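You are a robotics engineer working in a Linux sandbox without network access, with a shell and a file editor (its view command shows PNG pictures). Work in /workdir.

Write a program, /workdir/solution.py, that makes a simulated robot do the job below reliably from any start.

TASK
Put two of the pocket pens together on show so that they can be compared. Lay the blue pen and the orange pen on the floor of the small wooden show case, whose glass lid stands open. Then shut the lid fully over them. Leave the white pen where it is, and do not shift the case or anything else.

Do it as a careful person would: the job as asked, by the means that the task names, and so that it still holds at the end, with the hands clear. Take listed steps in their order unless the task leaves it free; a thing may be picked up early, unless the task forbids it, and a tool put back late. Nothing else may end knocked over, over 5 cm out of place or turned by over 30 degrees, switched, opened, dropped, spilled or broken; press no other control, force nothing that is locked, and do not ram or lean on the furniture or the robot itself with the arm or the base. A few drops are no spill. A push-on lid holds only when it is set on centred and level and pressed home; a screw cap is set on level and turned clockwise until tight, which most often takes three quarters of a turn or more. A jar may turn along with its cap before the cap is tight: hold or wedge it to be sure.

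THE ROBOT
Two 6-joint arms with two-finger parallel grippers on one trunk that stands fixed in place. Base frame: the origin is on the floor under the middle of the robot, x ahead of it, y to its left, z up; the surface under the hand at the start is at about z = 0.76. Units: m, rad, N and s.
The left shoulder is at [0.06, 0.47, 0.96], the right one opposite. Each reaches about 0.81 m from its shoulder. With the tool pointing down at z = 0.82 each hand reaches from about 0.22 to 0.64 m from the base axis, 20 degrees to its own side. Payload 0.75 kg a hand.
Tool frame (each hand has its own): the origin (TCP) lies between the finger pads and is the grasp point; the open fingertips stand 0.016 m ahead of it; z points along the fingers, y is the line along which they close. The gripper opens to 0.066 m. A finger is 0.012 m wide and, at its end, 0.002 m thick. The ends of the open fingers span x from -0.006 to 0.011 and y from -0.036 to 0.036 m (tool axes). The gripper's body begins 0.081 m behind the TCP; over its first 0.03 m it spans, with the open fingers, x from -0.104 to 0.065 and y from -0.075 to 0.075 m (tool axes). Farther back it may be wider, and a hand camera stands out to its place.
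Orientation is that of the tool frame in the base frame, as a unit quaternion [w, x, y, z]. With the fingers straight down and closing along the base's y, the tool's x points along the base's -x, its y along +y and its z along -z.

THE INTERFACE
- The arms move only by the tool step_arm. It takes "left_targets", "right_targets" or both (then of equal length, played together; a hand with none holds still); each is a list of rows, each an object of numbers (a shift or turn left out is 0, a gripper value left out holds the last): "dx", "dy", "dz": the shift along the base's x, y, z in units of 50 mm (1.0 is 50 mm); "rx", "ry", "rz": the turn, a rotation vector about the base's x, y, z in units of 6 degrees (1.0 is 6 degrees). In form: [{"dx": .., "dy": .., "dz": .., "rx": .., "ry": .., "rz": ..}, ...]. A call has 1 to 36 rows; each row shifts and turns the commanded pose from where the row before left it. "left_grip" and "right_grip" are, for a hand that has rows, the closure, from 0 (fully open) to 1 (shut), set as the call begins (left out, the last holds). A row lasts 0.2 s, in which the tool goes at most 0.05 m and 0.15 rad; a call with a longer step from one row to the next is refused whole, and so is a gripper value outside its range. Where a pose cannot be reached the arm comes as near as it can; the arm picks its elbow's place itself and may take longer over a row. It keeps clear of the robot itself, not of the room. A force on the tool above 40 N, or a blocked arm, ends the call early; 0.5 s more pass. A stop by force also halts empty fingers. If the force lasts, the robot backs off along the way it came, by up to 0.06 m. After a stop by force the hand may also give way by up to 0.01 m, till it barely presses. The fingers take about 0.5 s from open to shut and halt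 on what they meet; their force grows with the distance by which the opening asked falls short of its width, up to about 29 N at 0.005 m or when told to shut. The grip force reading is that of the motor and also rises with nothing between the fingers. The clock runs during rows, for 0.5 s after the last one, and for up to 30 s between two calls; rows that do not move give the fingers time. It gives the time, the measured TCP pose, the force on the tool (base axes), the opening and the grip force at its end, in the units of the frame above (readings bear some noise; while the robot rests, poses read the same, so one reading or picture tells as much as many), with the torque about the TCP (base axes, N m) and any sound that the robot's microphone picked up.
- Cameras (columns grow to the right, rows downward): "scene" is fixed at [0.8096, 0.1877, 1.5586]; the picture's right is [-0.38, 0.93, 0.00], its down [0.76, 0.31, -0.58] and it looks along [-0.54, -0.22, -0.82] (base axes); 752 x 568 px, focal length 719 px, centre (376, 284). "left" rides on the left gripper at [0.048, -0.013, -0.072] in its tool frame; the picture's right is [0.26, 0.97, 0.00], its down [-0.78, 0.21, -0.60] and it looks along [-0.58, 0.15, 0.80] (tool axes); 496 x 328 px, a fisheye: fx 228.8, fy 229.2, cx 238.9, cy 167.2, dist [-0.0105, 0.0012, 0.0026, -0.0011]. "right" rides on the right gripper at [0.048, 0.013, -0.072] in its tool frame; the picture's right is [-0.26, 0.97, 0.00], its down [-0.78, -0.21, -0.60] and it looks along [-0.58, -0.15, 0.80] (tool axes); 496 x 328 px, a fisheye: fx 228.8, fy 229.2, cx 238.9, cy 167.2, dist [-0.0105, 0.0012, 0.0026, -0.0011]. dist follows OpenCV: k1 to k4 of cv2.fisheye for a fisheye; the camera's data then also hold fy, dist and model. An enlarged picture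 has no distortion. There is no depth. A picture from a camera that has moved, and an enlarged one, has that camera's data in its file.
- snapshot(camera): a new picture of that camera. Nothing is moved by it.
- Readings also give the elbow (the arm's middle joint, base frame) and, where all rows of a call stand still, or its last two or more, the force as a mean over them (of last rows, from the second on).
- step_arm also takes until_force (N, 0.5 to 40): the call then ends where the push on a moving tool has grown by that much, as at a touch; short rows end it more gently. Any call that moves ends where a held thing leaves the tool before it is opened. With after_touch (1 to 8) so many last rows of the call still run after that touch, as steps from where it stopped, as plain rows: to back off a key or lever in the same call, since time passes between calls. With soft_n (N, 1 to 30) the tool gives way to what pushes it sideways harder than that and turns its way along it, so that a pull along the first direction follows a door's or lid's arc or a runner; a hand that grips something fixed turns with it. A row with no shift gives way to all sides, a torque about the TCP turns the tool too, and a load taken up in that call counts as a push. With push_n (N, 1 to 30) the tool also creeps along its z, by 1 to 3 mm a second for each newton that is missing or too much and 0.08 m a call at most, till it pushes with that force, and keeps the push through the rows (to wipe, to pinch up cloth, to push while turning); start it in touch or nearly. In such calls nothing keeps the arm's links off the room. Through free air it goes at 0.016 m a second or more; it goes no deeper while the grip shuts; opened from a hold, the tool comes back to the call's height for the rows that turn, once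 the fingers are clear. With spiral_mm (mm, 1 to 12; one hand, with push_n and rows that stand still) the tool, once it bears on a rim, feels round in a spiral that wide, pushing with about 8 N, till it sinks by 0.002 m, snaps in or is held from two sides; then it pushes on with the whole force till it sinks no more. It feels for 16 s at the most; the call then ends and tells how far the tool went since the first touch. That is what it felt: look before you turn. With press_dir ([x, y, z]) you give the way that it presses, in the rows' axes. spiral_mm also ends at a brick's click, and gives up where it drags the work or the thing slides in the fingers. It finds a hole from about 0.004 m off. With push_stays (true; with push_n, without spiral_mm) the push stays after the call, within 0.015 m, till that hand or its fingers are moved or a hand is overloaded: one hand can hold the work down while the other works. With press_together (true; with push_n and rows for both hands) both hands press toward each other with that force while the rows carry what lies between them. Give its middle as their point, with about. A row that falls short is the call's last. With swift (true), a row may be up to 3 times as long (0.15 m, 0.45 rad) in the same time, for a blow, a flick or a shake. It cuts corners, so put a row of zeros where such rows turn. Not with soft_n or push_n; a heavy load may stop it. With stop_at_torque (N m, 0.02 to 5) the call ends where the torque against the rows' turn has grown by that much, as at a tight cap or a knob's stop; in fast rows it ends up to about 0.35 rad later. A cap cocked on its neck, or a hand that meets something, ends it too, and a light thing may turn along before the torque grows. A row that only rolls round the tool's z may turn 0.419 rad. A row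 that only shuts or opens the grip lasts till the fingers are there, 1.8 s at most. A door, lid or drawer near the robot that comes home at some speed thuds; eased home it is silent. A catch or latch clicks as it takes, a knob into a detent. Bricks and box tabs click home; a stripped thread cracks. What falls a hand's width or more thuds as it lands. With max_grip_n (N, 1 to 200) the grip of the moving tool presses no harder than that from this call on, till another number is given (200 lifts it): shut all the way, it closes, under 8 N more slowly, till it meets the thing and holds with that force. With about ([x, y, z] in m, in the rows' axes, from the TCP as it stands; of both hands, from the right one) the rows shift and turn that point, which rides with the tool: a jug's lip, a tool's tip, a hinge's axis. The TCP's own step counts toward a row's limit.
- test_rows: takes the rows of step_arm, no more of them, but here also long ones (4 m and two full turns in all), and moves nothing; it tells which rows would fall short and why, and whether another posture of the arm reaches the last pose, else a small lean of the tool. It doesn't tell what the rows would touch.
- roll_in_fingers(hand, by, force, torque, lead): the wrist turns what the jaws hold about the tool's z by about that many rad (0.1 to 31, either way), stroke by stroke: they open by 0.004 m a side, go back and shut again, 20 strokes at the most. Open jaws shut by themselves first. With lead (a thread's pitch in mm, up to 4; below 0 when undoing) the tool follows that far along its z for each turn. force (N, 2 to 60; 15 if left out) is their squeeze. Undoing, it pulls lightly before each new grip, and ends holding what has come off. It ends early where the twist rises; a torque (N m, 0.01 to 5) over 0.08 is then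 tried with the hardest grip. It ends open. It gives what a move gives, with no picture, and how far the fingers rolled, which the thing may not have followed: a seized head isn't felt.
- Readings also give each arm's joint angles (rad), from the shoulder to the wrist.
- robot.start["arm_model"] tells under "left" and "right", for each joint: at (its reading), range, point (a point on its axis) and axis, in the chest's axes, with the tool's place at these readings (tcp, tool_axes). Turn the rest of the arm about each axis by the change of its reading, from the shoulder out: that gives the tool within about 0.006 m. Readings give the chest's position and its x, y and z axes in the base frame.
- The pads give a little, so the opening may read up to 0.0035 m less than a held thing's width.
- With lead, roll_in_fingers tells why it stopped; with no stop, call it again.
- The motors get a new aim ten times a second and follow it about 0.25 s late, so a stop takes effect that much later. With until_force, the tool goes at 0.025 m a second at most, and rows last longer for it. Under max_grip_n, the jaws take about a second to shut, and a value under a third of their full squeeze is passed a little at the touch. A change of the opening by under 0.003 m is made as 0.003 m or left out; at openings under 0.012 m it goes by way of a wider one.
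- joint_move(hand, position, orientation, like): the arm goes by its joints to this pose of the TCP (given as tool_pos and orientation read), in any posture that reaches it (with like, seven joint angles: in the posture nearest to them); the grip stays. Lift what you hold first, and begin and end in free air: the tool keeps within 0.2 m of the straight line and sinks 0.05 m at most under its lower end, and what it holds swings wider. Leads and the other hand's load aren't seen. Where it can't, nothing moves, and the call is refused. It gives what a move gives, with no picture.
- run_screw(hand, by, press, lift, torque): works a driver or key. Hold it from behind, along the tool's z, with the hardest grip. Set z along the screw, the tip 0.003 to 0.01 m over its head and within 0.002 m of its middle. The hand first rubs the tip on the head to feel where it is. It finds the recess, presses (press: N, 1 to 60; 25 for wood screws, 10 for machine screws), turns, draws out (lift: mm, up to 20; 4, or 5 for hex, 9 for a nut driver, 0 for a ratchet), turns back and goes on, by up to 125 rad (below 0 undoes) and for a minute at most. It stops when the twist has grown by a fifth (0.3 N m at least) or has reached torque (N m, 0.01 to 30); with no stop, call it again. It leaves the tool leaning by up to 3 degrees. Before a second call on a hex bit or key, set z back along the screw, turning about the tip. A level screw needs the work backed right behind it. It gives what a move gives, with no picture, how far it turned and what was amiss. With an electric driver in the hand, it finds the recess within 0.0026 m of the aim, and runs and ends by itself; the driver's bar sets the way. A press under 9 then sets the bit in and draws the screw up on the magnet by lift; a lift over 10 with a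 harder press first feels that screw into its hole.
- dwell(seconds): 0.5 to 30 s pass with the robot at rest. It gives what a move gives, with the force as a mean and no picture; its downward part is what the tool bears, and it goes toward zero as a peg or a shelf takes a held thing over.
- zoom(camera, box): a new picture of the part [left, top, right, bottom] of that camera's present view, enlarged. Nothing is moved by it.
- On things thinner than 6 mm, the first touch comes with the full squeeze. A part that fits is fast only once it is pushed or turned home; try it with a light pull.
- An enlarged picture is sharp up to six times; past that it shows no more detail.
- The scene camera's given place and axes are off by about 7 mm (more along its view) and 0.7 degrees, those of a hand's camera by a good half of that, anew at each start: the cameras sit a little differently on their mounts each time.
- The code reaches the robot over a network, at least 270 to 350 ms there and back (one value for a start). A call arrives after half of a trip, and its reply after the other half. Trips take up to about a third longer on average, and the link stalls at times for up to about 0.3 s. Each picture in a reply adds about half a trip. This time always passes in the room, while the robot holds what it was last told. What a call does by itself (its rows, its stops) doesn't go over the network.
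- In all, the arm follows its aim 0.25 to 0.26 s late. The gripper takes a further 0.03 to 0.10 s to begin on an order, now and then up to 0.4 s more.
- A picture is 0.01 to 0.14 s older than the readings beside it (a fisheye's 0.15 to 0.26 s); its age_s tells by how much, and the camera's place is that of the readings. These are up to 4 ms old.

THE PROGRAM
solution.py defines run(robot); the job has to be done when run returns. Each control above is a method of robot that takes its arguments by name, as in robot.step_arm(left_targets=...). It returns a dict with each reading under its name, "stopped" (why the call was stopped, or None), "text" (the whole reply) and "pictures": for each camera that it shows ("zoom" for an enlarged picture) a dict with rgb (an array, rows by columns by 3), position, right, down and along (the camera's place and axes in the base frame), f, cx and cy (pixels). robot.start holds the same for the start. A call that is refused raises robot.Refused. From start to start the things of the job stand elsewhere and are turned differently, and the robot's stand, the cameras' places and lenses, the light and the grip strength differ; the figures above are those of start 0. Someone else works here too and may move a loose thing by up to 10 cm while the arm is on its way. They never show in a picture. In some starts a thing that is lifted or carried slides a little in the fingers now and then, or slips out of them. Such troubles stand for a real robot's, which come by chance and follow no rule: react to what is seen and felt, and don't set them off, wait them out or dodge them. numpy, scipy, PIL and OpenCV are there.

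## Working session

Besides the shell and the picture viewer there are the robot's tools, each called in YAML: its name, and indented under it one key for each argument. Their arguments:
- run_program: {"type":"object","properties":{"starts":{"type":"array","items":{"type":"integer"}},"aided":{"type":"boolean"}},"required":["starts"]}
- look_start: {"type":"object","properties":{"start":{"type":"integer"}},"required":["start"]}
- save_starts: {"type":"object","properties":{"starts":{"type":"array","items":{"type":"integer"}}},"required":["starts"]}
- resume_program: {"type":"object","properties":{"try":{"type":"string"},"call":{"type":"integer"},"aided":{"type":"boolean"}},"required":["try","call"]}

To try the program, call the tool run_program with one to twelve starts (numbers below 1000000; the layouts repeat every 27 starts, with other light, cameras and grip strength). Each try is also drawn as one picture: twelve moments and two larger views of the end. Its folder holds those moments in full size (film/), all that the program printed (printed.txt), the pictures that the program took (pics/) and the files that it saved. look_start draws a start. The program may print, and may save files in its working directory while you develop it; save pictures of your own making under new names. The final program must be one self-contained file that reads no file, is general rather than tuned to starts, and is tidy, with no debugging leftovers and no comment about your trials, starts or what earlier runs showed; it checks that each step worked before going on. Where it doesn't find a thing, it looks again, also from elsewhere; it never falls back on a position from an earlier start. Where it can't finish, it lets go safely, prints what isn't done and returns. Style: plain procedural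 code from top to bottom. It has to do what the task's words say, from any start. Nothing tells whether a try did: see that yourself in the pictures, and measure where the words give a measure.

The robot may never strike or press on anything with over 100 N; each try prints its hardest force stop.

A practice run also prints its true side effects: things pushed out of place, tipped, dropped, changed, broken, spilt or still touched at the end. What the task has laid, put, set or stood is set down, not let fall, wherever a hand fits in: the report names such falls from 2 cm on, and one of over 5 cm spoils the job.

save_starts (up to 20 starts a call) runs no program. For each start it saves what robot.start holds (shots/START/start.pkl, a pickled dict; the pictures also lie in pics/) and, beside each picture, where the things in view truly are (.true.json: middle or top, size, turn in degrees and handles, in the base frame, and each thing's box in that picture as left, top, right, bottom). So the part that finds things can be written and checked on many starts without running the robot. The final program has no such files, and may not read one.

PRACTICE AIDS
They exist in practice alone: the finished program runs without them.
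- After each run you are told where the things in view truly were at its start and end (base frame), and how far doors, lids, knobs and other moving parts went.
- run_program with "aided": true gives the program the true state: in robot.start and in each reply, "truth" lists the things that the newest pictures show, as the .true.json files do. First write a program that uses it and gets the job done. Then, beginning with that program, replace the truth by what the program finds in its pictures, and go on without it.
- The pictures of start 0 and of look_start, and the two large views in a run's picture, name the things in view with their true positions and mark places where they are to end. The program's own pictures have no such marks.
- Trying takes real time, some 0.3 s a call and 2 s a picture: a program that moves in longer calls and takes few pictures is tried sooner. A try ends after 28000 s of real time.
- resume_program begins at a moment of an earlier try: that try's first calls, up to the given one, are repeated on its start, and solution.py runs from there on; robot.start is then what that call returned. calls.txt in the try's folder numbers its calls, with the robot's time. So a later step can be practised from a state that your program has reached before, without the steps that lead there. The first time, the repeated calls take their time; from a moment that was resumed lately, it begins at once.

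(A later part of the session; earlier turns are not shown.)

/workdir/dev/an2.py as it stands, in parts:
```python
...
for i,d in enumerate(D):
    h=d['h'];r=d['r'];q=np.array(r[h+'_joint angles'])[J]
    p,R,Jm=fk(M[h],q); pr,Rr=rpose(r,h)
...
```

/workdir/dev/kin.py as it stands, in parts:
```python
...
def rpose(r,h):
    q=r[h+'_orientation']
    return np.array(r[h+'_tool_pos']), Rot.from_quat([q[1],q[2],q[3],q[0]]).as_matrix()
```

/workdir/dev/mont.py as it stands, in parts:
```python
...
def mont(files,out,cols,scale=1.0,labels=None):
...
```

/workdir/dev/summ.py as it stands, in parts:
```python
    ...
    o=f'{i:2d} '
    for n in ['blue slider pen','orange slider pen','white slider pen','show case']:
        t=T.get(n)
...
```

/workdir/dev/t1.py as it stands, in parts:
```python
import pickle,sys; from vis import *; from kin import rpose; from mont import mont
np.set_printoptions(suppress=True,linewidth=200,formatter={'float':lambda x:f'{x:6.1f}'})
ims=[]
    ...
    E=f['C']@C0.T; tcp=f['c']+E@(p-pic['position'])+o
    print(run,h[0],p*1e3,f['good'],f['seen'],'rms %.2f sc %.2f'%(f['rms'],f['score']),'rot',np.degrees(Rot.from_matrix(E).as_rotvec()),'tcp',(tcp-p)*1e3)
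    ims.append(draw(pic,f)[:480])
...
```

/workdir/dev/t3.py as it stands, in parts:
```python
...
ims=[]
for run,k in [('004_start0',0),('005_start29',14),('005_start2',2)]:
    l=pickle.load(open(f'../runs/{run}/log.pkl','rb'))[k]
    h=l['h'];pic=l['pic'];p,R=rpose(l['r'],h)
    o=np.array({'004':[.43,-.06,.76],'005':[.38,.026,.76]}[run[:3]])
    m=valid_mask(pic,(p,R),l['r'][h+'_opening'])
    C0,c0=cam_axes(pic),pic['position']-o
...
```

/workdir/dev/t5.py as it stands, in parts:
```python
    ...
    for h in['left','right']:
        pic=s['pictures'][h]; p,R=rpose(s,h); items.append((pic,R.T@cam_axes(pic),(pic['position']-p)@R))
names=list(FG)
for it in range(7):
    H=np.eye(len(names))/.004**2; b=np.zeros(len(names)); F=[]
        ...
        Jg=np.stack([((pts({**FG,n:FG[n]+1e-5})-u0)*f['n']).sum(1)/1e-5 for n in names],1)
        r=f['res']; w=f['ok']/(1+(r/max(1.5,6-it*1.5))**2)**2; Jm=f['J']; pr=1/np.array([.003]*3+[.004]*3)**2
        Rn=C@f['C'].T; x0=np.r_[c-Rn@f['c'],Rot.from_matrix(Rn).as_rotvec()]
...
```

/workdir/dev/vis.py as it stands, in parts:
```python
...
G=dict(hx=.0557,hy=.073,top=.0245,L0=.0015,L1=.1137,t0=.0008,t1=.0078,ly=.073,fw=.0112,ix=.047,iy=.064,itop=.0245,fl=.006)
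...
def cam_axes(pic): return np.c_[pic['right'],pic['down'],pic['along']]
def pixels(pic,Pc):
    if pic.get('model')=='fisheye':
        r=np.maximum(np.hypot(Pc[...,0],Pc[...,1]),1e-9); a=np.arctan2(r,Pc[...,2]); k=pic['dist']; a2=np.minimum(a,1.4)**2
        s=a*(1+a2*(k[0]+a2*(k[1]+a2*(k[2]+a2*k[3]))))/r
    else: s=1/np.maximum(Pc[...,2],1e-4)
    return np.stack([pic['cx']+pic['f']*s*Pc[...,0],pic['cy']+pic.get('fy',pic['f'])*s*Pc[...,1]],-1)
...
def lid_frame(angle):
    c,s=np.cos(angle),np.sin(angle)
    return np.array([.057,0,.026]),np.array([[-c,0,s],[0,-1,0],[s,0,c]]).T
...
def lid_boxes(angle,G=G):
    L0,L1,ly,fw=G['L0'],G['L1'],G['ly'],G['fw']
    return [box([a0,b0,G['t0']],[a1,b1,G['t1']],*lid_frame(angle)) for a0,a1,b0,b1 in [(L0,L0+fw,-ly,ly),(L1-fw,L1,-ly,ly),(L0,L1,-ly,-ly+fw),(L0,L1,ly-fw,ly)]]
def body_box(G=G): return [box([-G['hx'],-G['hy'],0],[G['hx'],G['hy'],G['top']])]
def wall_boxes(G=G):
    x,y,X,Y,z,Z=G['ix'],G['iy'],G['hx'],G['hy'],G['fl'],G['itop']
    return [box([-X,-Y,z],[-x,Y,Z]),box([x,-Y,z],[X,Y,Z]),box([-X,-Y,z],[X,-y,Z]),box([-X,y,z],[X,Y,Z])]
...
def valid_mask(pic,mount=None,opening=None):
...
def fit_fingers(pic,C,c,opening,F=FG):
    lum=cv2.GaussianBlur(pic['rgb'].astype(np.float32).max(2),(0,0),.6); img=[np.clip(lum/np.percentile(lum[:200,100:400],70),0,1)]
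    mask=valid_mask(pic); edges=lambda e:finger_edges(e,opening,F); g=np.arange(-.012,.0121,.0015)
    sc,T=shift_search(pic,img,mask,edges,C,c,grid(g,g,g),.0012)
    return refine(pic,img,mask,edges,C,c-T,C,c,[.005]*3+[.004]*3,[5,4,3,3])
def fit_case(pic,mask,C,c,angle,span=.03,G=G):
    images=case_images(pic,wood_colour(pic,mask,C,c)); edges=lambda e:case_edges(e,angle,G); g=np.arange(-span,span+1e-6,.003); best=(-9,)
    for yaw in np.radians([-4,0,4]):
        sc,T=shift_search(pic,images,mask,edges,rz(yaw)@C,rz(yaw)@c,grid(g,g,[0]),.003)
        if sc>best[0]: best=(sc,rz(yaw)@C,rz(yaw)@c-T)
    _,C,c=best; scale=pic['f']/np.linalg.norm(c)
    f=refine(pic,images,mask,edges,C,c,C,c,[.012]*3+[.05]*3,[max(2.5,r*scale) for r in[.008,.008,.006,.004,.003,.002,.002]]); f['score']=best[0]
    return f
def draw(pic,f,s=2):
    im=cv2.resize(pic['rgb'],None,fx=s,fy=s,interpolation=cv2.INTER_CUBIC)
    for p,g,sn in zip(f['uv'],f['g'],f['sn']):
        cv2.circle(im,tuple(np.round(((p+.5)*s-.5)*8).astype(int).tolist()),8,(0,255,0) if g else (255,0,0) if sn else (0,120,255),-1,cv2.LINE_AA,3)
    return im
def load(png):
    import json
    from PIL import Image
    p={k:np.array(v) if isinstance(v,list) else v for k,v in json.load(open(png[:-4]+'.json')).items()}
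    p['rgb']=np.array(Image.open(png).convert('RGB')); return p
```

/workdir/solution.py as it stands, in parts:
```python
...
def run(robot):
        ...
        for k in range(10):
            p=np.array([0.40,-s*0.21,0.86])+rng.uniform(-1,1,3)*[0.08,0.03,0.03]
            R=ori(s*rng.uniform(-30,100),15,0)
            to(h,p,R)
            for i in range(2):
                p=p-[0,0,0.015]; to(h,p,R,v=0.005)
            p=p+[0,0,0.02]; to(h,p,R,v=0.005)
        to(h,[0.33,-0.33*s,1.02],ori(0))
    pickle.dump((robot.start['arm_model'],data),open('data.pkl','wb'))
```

View /workdir/dev/m1.png

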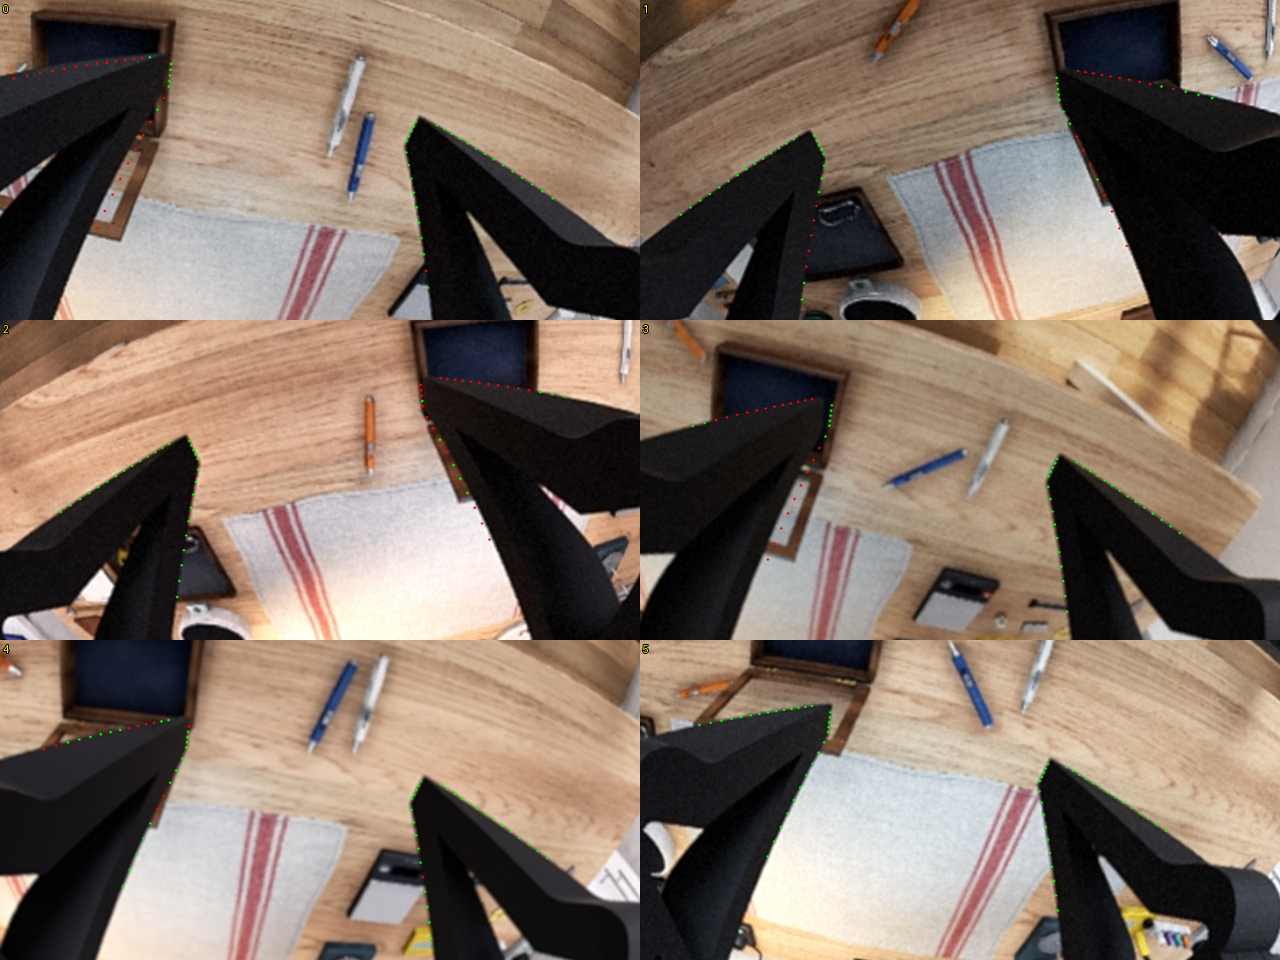

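```bash
cd /workdir/dev; sed -i 's/^FG=.*/FG=dict(x0=0.0028,w0=.0046,t0=.004,z0=.0165,wa=.0131,wb=.020,t1=.020,y1=.0046,dz=0.)/' vis.py; sed -i "s/range(7)/range(2)/;s/<.25\*f/<.9*f/;s/max(1.5,6-it\*1.5)/1.5/" t5.py; python3 t5.py | head -2
cat > t2.py <<'E'
import pickle,sys,json; from vis import *; from kin import rpose; from mont import mont
np.set_printoptions(suppress=True,linewidth=200,formatter={'float':lambda x:f'{x:6.1f}'})
items=[]
for run in ['004_start0','005_start2','005_start29']:
  st=int(run.split('start')[1]); mount={}
  for h in['left','right']:
    s=pickle.load(open(f'../shots/{st}/start.pkl','rb')); pic=s['pictures'][h]; p,R=rpose(s,h); C,c=R.T@cam_axes(pic),(pic['position']-p)@R
    f=fit_fingers(pic,C,c,.066); mount[h]=(f['C'],f['c']); print(run,h,f['good'],(f['c']-c)*1e3)
  for l in pickle.load(open(f'../runs/{run}/log.pkl','rb')):
    h=l['h'];pic=l['pic'];p,R=rpose(l['r'],h)
    o=np.array({'004':[.43,-.06,.76],'005':[.38,.026,.76]}[run[:3]])
    C,c=mount[h]
    items.append((pic,valid_mask(pic,mount[h],l['r'][h+'_opening']),R@C,p+R@c-o,(run,h,p,R,C,c,o)))
pic=load('../runs/003_start0/pics/001_zoom.png'); items.append((pic,valid_mask(pic),cam_axes(pic),pic['position']-np.array([.43,-.06,.76]),None))
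for i in range(40):
    pic=load(f'../shots/{i}/pics/000_scene.png'); t=[t for t in json.load(open(f'../shots/{i}/pics/000_scene.true.json'))['things'] if t['name']=='show case'][0]
    items.append((pic,valid_mask(pic),cam_axes(pic),pic['position']-np.array(t['centre'][:2]+[.76]),None))
names=list(G)
def pts(G,K):
    B=body_box(G)+lid_boxes(np.radians(100),G)+wall_boxes(G); return np.array([B[int(k[0])][0]+B[int(k[0])][1]@(k[1:]*B[int(k[0])][2]) for k in K])
for it in range(3):
    H=np.eye(len(names))/.002**2; b=np.zeros(len(names)); F=[]
    for pic,m,C,c,_ in items:
        f=fit_case(pic,m,C,c,np.radians(100),G=G); F.append(f)
        if f['good']<.6*f['seen'] or f['seen']<60: continue
        K=f['K']; u0=pixels(pic,(pts(G,K)-f['c'])@f['C'])
        Jg=np.stack([((pixels(pic,(pts({**G,n:G[n]+1e-5},K)-f['c'])@f['C'])-u0)*f['n']).sum(1)/1e-5 for n in names],1)
        r=f['res']; w=f['ok']/(1+(r/2)**2)**2/16; Jm=f['J']
        Hp=(Jm.T*w)@Jm+np.diag(1/np.array([.008]*3+[.05]*3)**2); X=(Jg.T*w)@Jm
        H+=(Jg.T*w)@Jg-X@np.linalg.solve(Hp,X.T); b+=(Jg.T*w)@r-X@np.linalg.solve(Hp,(Jm.T*w)@r)
    k=names.index('ly'); H[k,k]+=1e12
    d=np.linalg.solve(H,b)
    for n,x in zip(names,d): G[n]+=x
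    print({n:round(float(G[n])*1e3,1) for n in names},np.mean([f['good']/f['seen'] for f in F]),np.mean([f['rms'] for f in F]))
for i,f in zip(items,F):
    if i[4]:
        run,h,p,R,C,c,o=i[4]; Rt=f['C']@C.T; pt=f['c']-Rt@c+o
        print(run,h[0],p*1e3,f['good'],f['seen'],'rms %.2f'%f['rms'],'rot',np.degrees(Rot.from_matrix(Rt@R.T).as_rotvec()),'tcp',(pt-p)*1e3)
ims=[draw(i[0],f)[:480] for i,f in zip(items,F)]
mont(ims[:2]+ims[3:4]+ims[6:9]+ims[14:15]+ims[36:38],'m1.png',3,.66)
E
time python3 t2.py
```

```text
{'x0': 2.2, 'w0': 4.6, 't0': 4.1, 'z0': 17.3, 'wa': 13.0, 'wb': 20.0, 't1': 20.3, 'y1': 4.6, 'dz': 0.1} 0.86 0.35 [-0.02  0.74 -0.35] [3.18 2.4  3.83]
{'x0': 2.2, 'w0': 4.6, 't0': 4.1, 'z0': 17.7, 'wa': 13.0, 'wb': 20.0, 't1': 20.1, 'y1': 4.5, 'dz': 0.1} 0.86 0.34 [-0.57  0.72  0.44] [3.19 2.41 3.84]
004_start0 left 38 [   0.4   -2.0   -2.2]
004_start0 right 55 [  -2.2    8.4   -0.6]
005_start2 left 57 [  -4.8    2.6    1.3]
005_start2 right 54 [  -1.5    0.2    0.4]
005_start29 left 55 [  -0.6    0.8    2.8]
005_start29 right 51 [   2.3    0.1    6.7]
{'hx': 55.8, 'hy': 73.2, 'top': 23.3, 'L0': 1.9, 'L1': 113.5, 't0': 1.5, 't1': 7.9, 'ly': 73.0, 'fw': 11.0, 'ix': 47.6, 'iy': 64.9, 'itop': 23.6, 'fl': 5.7} 0.8320533650426067 0.5055395216708912
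{'hx': 57.5, 'hy': 73.3, 'top': 22.9, 'L0': 1.7, 'L1': 113.5, 't0': 1.6, 't1': 8.1, 'ly': 73.0, 'fw': 11.0, 'ix': 47.9, 'iy': 65.3, 'itop': 23.2, 'fl': 5.4} 0.8507700726821574 0.47177614332313267
{'hx': 57.6, 'hy': 73.6, 'top': 22.3, 'L0': 1.8, 'L1': 113.4, 't0': 1.7, 't1': 8.1, 'ly': 73.0, 'fw': 10.9, 'ix': 48.0, 'iy': 65.4, 'itop': 22.9, 'fl': 5.2} 0.8612832875126862 0.37729736116736334
004_start0 r [ 399.5  -59.2  949.7] 164 170 rms 0.39 rot [  -1.5   -4.7   -0.0] tcp [   0.3    2.9    1.7]
004_start0 r [ 399.9  -60.1  930.6] 239 252 rms 0.47 rot [  -1.1   -3.0    1.4] tcp [   0.8    3.8    2.8]
004_start0 r [ 399.9  -31.4  898.7] 178 203 rms 0.45 rot [  -0.7   -2.9    2.0] tcp [  -0.9    6.2    3.9]
004_start0 r [ 408.8  -60.3  835.4] 86 87 rms 0.30 rot [  -0.6   -0.7    2.9] tcp [  -3.1    6.7    4.8]
004_start0 r [ 505.8  -59.2  965.9] 163 193 rms 0.49 rot [  -1.6   -2.7   -0.2] tcp [   1.4    5.1   -0.3]
004_start0 r [ 509.5  -61.2  901.5] 126 164 rms 0.46 rot [  -1.0   -2.6    1.3] tcp [   0.3    5.6    0.6]
005_start2 r [ 329.6   26.5  857.0] 126 149 rms 0.36 rot [  -1.5   -0.3    3.8] tcp [   3.7   -5.8   -2.4]
005_start2 r [ 323.7   18.7  852.4] 148 148 rms 0.31 rot [  -2.3    0.7    3.0] tcp [   5.1   -5.7    1.1]
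005_start2 r [ 344.5   15.5  876.8] 177 177 rms 0.33 rot [  -2.7    0.2    2.7] tcp [   6.4   -4.9    0.8]
005_start2 r [ 311.9    3.1  870.3] 158 159 rms 0.25 rot [  -2.5    0.1    2.7] tcp [   5.1   -6.4    0.4]
005_start2 r [ 330.9  -12.8  903.3] 191 195 rms 0.33 rot [  -2.2    0.4    3.2] tcp [   5.6   -6.0   -0.5]
005_start2 r [ 317.9   21.8  911.3] 223 247 rms 0.37 rot [  -2.3   -0.1    3.3] tcp [   5.3   -6.3   -1.0]
005_start2 r [ 317.1  -19.1  911.2] 254 289 rms 0.38 rot [  -1.7    0.2    3.7] tcp [   3.6   -6.6   -1.5]
005_start2 r [ 320.1  -23.5  906.6] 225 253 rms 0.34 rot [  -1.8    0.2    3.5] tcp [   4.5   -5.9   -1.6]
005_start2 l [ 331.2   32.5  939.9] 225 238 rms 0.46 rot [  -1.2   -0.9   -0.1] tcp [  -1.3   -4.3    2.4]
005_start2 l [ 335.7   46.1  884.7] 175 189 rms 0.45 rot [  -1.1   -0.5   -0.0] tcp [  -1.1   -4.7    3.4]
005_start2 l [ 323.2   50.7  923.8] 240 245 rms 0.36 rot [  -1.0   -0.6   -0.3] tcp [  -1.8   -3.6    3.4]
005_start2 l [ 318.8   28.7  892.1] 201 228 rms 0.33 rot [  -1.1   -0.6   -0.1] tcp [  -2.9   -5.5    2.4]
005_start2 l [ 328.5   27.1  916.9] 227 237 rms 0.42 rot [  -1.1   -0.5   -0.3] tcp [  -2.2   -4.3    3.5]
005_start2 l [ 312.3   60.4  853.8] 154 157 rms 0.35 rot [  -0.8   -0.2    0.2] tcp [  -2.0   -5.8    3.2]
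005_start2 l [ 321.6   77.0  886.9] 148 154 rms 0.36 rot [  -0.6   -0.5    0.4] tcp [  -1.4   -5.3    3.1]
005_start2 l [ 325.6   71.4  867.4] 123 131 rms 0.30 rot [  -0.8   -0.2   -0.0] tcp [  -1.7   -5.6    3.0]
005_start29 r [ 328.2   25.6  854.9] 121 179 rms 0.38 rot [  -1.8   -0.3    3.8] tcp [   3.8   -6.9   -1.4]
005_start29 r [ 322.0   18.0  850.4] 111 151 rms 0.34 rot [  -2.7    0.2    2.9] tcp [   3.9   -5.4    1.3]
005_start29 r [ 342.8   14.4  874.4] 145 191 rms 0.35 rot [  -2.9   -0.1    2.8] tcp [   5.5   -5.9    0.4]
005_start29 r [ 310.2    3.1  868.3] 164 180 rms 0.26 rot [  -2.8   -0.4    2.7] tcp [   4.3   -6.0   -0.6]
005_start29 r [ 328.7  -12.6  902.9] 147 227 rms 0.28 rot [  -2.5   -0.2    3.2] tcp [   3.8   -6.5   -0.9]
005_start29 r [ 314.9   19.9  910.5] 206 271 rms 0.30 rot [  -2.4   -0.4    3.2] tcp [   4.3   -6.2   -1.0]
005_start29 r [ 315.8  -20.1  911.7] 233 319 rms 0.33 rot [  -1.9   -0.2    3.5] tcp [   2.1   -6.7   -2.5]
005_start29 r [ 317.3  -24.0  906.4] 195 291 rms 0.33 rot [  -2.1   -0.5    3.4] tcp [   2.8   -6.2   -2.1]
005_start29 l [ 330.5   32.1  940.2] 209 247 rms 0.48 rot [  -1.5   -1.5    0.2] tcp [  -3.2   -4.3    3.1]
005_start29 l [ 337.0   45.7  884.7] 150 204 rms 0.32 rot [  -1.4   -1.4    0.2] tcp [  -3.3   -4.4    1.9]
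005_start29 l [ 323.4   50.3  924.4] 213 266 rms 0.45 rot [  -1.4   -1.3    0.0] tcp [  -4.6   -3.4    2.7]
005_start29 l [ 318.2   28.3  892.2] 187 256 rms 0.36 rot [  -1.6   -1.2    0.0] tcp [  -3.6   -5.2    2.0]
005_start29 l [ 328.3   27.7  917.0] 213 257 rms 0.45 rot [  -1.6   -1.4    0.2] tcp [  -4.0   -5.1    2.5]
005_start29 l [ 312.9   61.2  853.3] 144 171 rms 0.41 rot [  -1.3   -1.0    0.2] tcp [  -3.0   -5.5    1.8]
005_start29 l [ 322.0   77.5  887.1] 164 173 rms 0.35 rot [  -1.0   -1.1    0.8] tcp [  -2.3   -5.6    3.0]
005_start29 l [ 326.7   73.3  867.2] 129 144 rms 0.28 rot [  -1.0   -0.9    0.3] tcp [  -2.4   -5.6    2.8]
real	0m33.152s
user	0m31.412s
sys	0m1.996s
```

View /workdir/dev/m1.png

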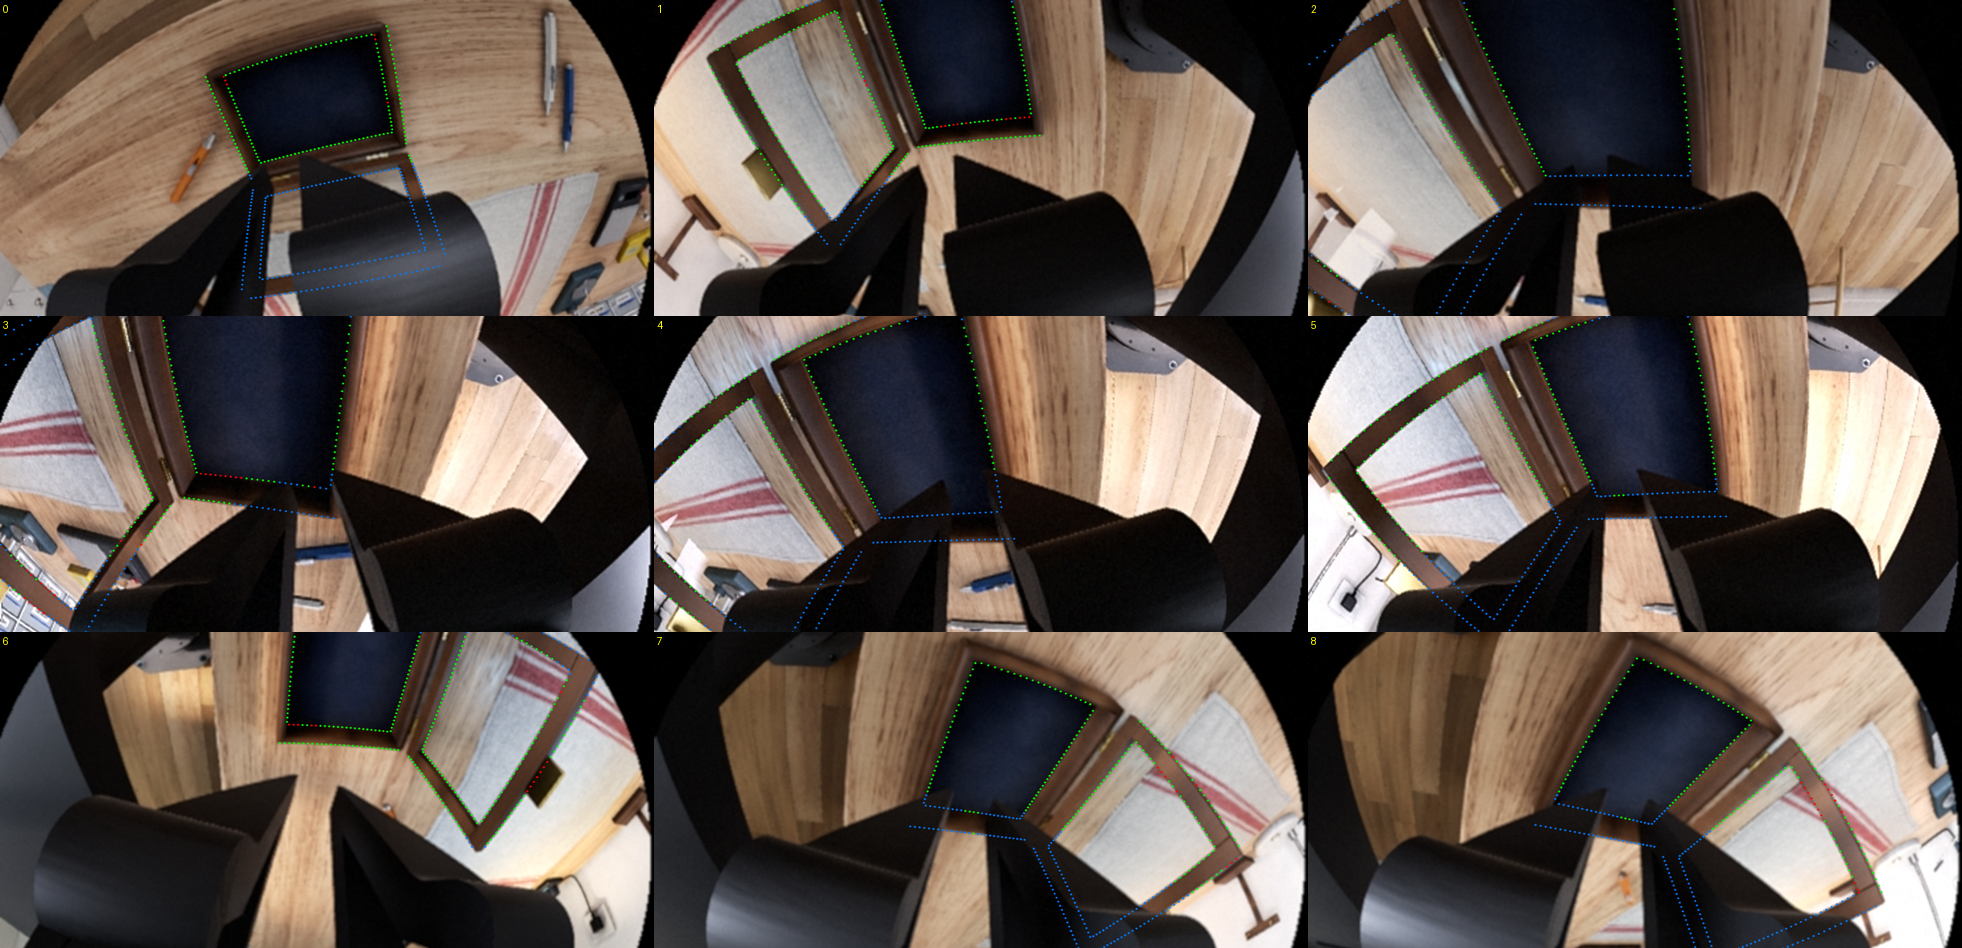

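```bash
cd /workdir/dev; sed -i 's/^G=dict.*/G=dict(hx=.056,hy=.0732,top=.0233,L0=.0018,L1=.1135,t0=.0014,t1=.008,ly=.073,fw=.011,ix=.0477,iy=.065,itop=.0236,fl=.0056)/' vis.py
cat > t6.py <<'E'
import pickle,sys,json; from vis import *; from kin import *; from mont import mont
np.set_printoptions(suppress=True,linewidth=200,formatter={'float':lambda x:f'{x:6.1f}'})
for run in ['004_start0','005_start2']:
  st=int(run.split('start')[1]); mount={}
  for h in['left','right']:
    s=pickle.load(open(f'../shots/{st}/start.pkl','rb')); pic=s['pictures'][h]; p,R=rpose(s,h); C,c=R.T@cam_axes(pic),(pic['position']-p)@R
    f=fit_fingers(pic,C,c,.066); mount[h]=(f['C'],f['c'])
  L=pickle.load(open(f'../runs/{run}/log.pkl','rb'))
  L=[dict(h=h,pic=s['pictures'][h],r=s) for h in ['right','left']]+L[:12]
  for l in L:
    h=l['h'];pic=l['pic'];p,R=rpose(l['r'],h)
    o=np.array({'004':[.43,-.06,.76],'005':[.38,.026,.76]}[run[:3]]); C,c=mount[h]
    f=fit_case(pic,valid_mask(pic,mount[h],l['r'][h+'_opening']),R@C,p+R@c-o,np.radians(100))
    Rt=f['C']@C.T; pt=f['c']-Rt@c+o; q=np.array(l['r'][h+'_joint angles'])[J]
    print(run,h[0],f['good'],f['seen'],np.degrees(q),'dq',np.degrees(ik(s['arm_model'][h],pt,Rt,q)-ik(s['arm_model'][h],p,R,q)),'rot',np.degrees(Rot.from_matrix(Rt@R.T).as_rotvec()),'tool',np.degrees(Rot.from_matrix(R.T@Rt).as_rotvec()),'tcp',(pt-p)*1e3)
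# rectified views for measuring
def rect(pic,C,c,o,a,b,ra,rb,s=8):
    u,v=np.meshgrid(np.arange(ra[0]*s,ra[1]*s)/s/1e3,np.arange(rb[0]*s,rb[1]*s)/s/1e3)
    uv=pixels(pic,(o+u[...,None]*a+v[...,None]*b-c)@C).astype(np.float32)
    im=cv2.remap(pic['rgb'],uv[...,0],uv[...,1],cv2.INTER_CUBIC); im=(255*(im/255)**.7).astype(np.uint8)
    for x in range(ra[0],ra[1],5):
        X=(x-ra[0])*s; cv2.line(im,(X,0),(X,12 if x%10 else 22),(0,255,0),1)
        if x%10==0: cv2.putText(im,str(x),(X+2,32),0,.45,(0,0,0),1)
    for y in range(rb[0],rb[1],5):
        Y=(y-rb[0])*s; cv2.line(im,(0,Y),(12,Y),(0,255,0),1); cv2.putText(im,str(y),(14,Y+4),0,.45,(0,0,0),1)
    return im
pic=load('../runs/003_start0/pics/001_zoom.png'); o=np.array([.43,-.06,.76]); f=fit_case(pic,valid_mask(pic),cam_axes(pic),pic['position']-o,np.radians(100))
pic2=load('../runs/003_start0/pics/002_zoom.png'); a=np.radians(6)
ims=[rect(pic2,f['C'],f['c'],np.array([.48,.213,.768])-o,np.array([np.cos(a),np.sin(a),0]),np.array([np.sin(a),-np.cos(a),0]),(-60,60),(-20,15))]
l=pickle.load(open('../runs/004_start0/log.pkl','rb'))[1]; s=pickle.load(open(f'../shots/0/start.pkl','rb')); pic=s['pictures']['right']; p,R=rpose(s,'right')
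m=fit_fingers(pic,R.T@cam_axes(pic),(pic['position']-p)@R,.066); p,R=rpose(l['r'],'right'); pic=l['pic']
f=fit_case(pic,valid_mask(pic,(m['C'],m['c']),.012),R@m['C'],p+R@m['c']-o,np.radians(100)); O,A=lid_frame(np.radians(100))
ims.append(rect(pic,f['C'],f['c'],O+A[:,2]*.003,A[:,1],-A[:,0],(-60,60),(-140,-100)))
pic=load('../runs/004_start0/pics/048_zoom.png'); f=fit_case(load('../runs/003_start0/pics/001_zoom.png'),np.ones((568,752)),cam_axes(pic),pic['position']-o,np.radians(100)); O,A=lid_frame(np.radians(38.7))
ims.append(rect(pic,f['C'],f['c'],O+A[:,2]*.0055,A[:,1],-A[:,0],(-60,60),(-140,-100)))
mont(ims,'m1.png',1,1)
E
python3 t6.py
```

```text
004_start0 r 128 139 [  41.2   10.4   86.2    0.2   84.3   41.1] dq [   1.7    0.4   -1.3   -4.4    0.2    1.9] rot [  -2.8   -3.5    0.3] tool [   2.8   -3.5   -0.2] tcp [   5.9    1.0    4.5]
004_start0 l 71 73 [  60.7   19.5   58.7    0.1  102.6   60.6] dq [  -0.8   -4.6    7.2   -0.0   -2.6   -4.1] rot [  -0.0    0.0   -3.2] tool [  -0.0    0.0    3.2] tcp [  -3.9   19.8   -1.7]
004_start0 r 168 172 [  50.4   38.4   53.3    0.0   88.3   50.6] dq [   1.8   -0.6    0.9   -4.5   -1.8    2.1] rot [  -1.6   -4.4   -0.0] tool [   1.6   -4.5    0.0] tcp [   1.2    3.1    1.4]
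004_start0 r 238 253 [  50.7   28.0   76.1   -1.3   62.0  -39.8] dq [   1.1   -0.2    0.0   -3.0   -0.9    0.3] rot [  -0.9   -2.9    1.5] tool [   2.5    0.6   -2.1] tcp [   1.3    3.3    2.8]
004_start0 r 177 203 [  54.5   32.4   75.6   -7.8   55.2  -33.4] dq [   1.2    0.1   -0.4   -2.8   -0.6    0.1] rot [  -0.7   -2.7    2.1] tool [   2.3    0.1   -2.6] tcp [  -0.4    6.3    3.9]
004_start0 r 86 86 [  50.2   32.7   89.2   -2.5   37.4  -40.1] dq [   0.6    0.2   -1.5    0.5    1.6   -2.8] rot [  -0.6   -0.3    2.9] tool [  -0.5   -0.1   -3.0] tcp [  -2.6    6.7    5.2]
004_start0 r 160 195 [  43.5   41.5   46.7   -2.8   73.5  -47.6] dq [   1.4    0.6   -0.8   -3.6   -0.6    1.6] rot [  -1.6   -2.7   -0.2] tool [   2.6    1.6   -0.8] tcp [   1.3    5.3   -0.4]
004_start0 r 125 166 [  43.2   43.9   54.4   -3.2   64.3  -47.1] dq [   1.2   -0.1    0.4   -2.8   -1.4    0.5] rot [  -1.0   -2.7    1.3] tool [   2.4    0.7   -1.9] tcp [  -0.0    5.5    0.9]
005_start2 r 184 198 [  42.4   14.7   79.9    0.0   86.0   42.2] dq [  -0.7    0.6   -0.4   -0.5    1.1   -3.8] rot [  -1.2    0.7    3.2] tool [   1.2    0.7   -3.2] tcp [   3.3   -6.1   -2.6]
005_start2 l 182 189 [  42.4   14.9   79.7    0.0   86.2   42.3] dq [   0.3   -0.9    1.1    0.1   -1.6    0.0] rot [  -1.0   -0.9   -0.2] tool [   1.0   -0.9    0.2] tcp [  -1.3   -1.9    0.6]
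005_start2 r 122 150 [  61.0   36.1   77.8    1.7   46.9  -45.1] dq [  -1.0    0.1    0.0    1.1    1.0   -5.7] rot [  -1.3   -0.2    4.0] tool [  -1.2    0.4   -4.0] tcp [   4.0   -6.4   -2.4]
005_start2 r 146 146 [  63.5   36.4   77.7   -6.8   50.0  -23.6] dq [  -1.2    0.7   -2.3    1.9    3.8   -5.4] rot [  -2.3    1.3    2.9] tool [  -2.0    1.7   -3.0] tcp [   5.9   -5.5    2.3]
005_start2 r 177 178 [  63.7   35.3   75.7  -14.8   52.3  -15.6] dq [  -1.1    0.9   -2.3    1.2    3.2   -5.2] rot [  -2.7    0.7    2.7] tool [  -1.1    1.8   -3.2] tcp [   7.2   -4.8    1.2]
005_start2 r 159 160 [  66.6   30.0   87.0  -18.0   44.8   -3.1] dq [  -1.1    0.2   -1.2    1.7    2.4   -5.5] rot [  -2.5    0.5    2.6] tool [  -0.9    1.7   -3.1] tcp [   5.7   -6.0    1.4]
005_start2 r 191 197 [  61.3   25.8   86.7   -7.1   47.3  -28.2] dq [  -1.3    0.8   -1.8    1.7    2.9   -5.8] rot [  -2.3    0.8    3.1] tool [  -1.7    1.3   -3.3] tcp [   6.6   -5.6   -0.0]
005_start2 r 224 248 [  64.2   29.4   79.1   -6.7   50.8  -33.5] dq [  -1.1    0.3   -0.7    1.1    1.9   -5.5] rot [  -2.1    0.0    3.5] tool [  -1.3    1.0   -3.8] tcp [   5.8   -6.8   -0.9]
005_start2 r 259 291 [  58.6   22.1   91.5    6.2   44.1  -48.8] dq [  -1.3    0.5   -0.9    1.6    2.6   -5.8] rot [  -1.6    0.4    3.7] tool [  -2.0    0.6   -3.5] tcp [   4.2   -6.5   -1.4]
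005_start2 r 227 257 [  58.0   21.9   93.0    6.7   42.5  -46.0] dq [  -1.3    0.8   -1.5    1.4    3.0   -5.5] rot [  -1.8    0.5    3.5] tool [  -2.0    1.0   -3.2] tcp [   5.3   -5.7   -1.3]
005_start2 l 224 239 [  57.2   22.2   84.2    3.0   56.6  -42.9] dq [   0.4   -0.4    0.4   -0.0   -1.5    0.1] rot [  -1.2   -0.8   -0.2] tool [  -0.9   -1.1    0.2] tcp [  -1.0   -4.2    2.3]
005_start2 l 170 191 [  58.5   22.8   95.6   -5.8   41.1  -20.2] dq [   0.2   -0.1   -0.5    0.4   -0.4    0.1] rot [  -1.0   -0.1    0.1] tool [  -0.0   -1.0   -0.3] tcp [  -0.3   -4.9    3.9]
005_start2 l 241 246 [  60.6   16.7   97.7  -10.2   42.8  -18.2] dq [   0.2   -0.4    0.1    0.3   -0.9   -0.2] rot [  -1.1   -0.3   -0.4] tool [  -0.2   -1.2    0.1] tcp [  -1.0   -3.3    3.6]
005_start2 l 200 228 [  63.6   23.8   92.7  -14.8   44.8  -11.7] dq [   0.4   -0.2   -0.0   -0.0   -0.9    0.4] rot [  -1.2   -0.3   -0.2] tool [  -0.2   -1.2   -0.1] tcp [  -2.3   -5.1    2.8]Traceback (most recent call last):
  File "/workdir/dev/t6.py", line 34, in <module>
    pic=load('../runs/004_start0/pics/048_zoom.png'); f=fit_case(load('../runs/003_start0/pics/001_zoom.png'),np.ones((568,752)),cam_axes(pic),pic['position']-o,np.radians(100)); O,A=lid_frame(np.radians(38.7))
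                                                        ~~~~~~~~^^^^^^^^^^^^^^^^^^^^^^^^^^^^^^^^^^^^^^^^^^^^^^^^^^^^^^^^^^^^^^^^^^^^^^^^^^^^^^^^^^^^^^^^^^^^^^^^^^^^^^^^^^^^^^^^^
  File "/workdir/dev/vis.py", line 133, in fit_case
    images=case_images(pic,wood_colour(pic,mask,C,c)); edges=lambda e:case_edges(e,angle,G); g=np.arange(-span,span+1e-6,.003); best=(-9,)
                           ~~~~~~~~~~~^^^^^^^^^^^^^^
  File "/workdir/dev/vis.py", line 88, in wood_colour
    col=pic['rgb'][uv[:,1],uv[:,0]].astype(float) if len(uv)>30 else pic['rgb'][mask>0].astype(float)
        ~~~~~~~~~~^^^^^^^^^^^^^^^^^
IndexError: index 580 is out of bounds for axis 0 with size 568
```

View /workdir/dev/m1.png

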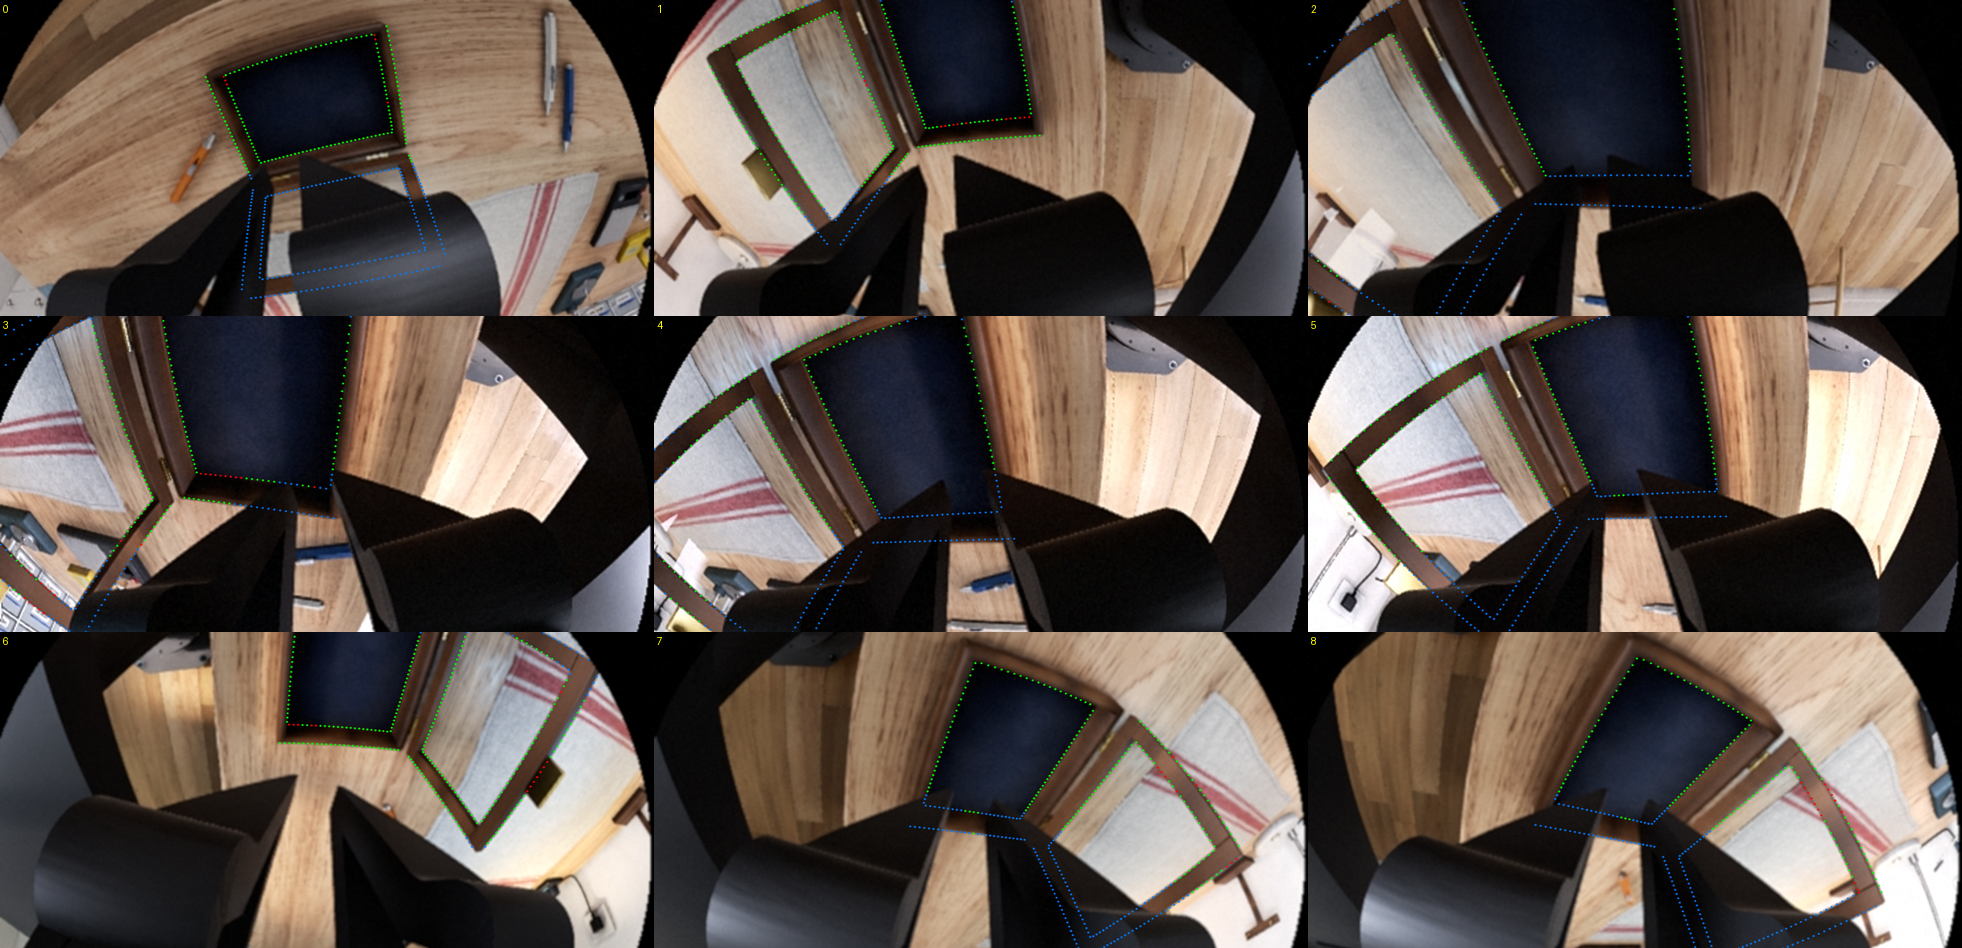

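```bash
cd /workdir/dev; sed -i 's/np.ones((568,752))/valid_mask(pic)/; s/^for run in .*/for run in []:/' t6.py; python3 t6.py
```

```text
(no output)
```

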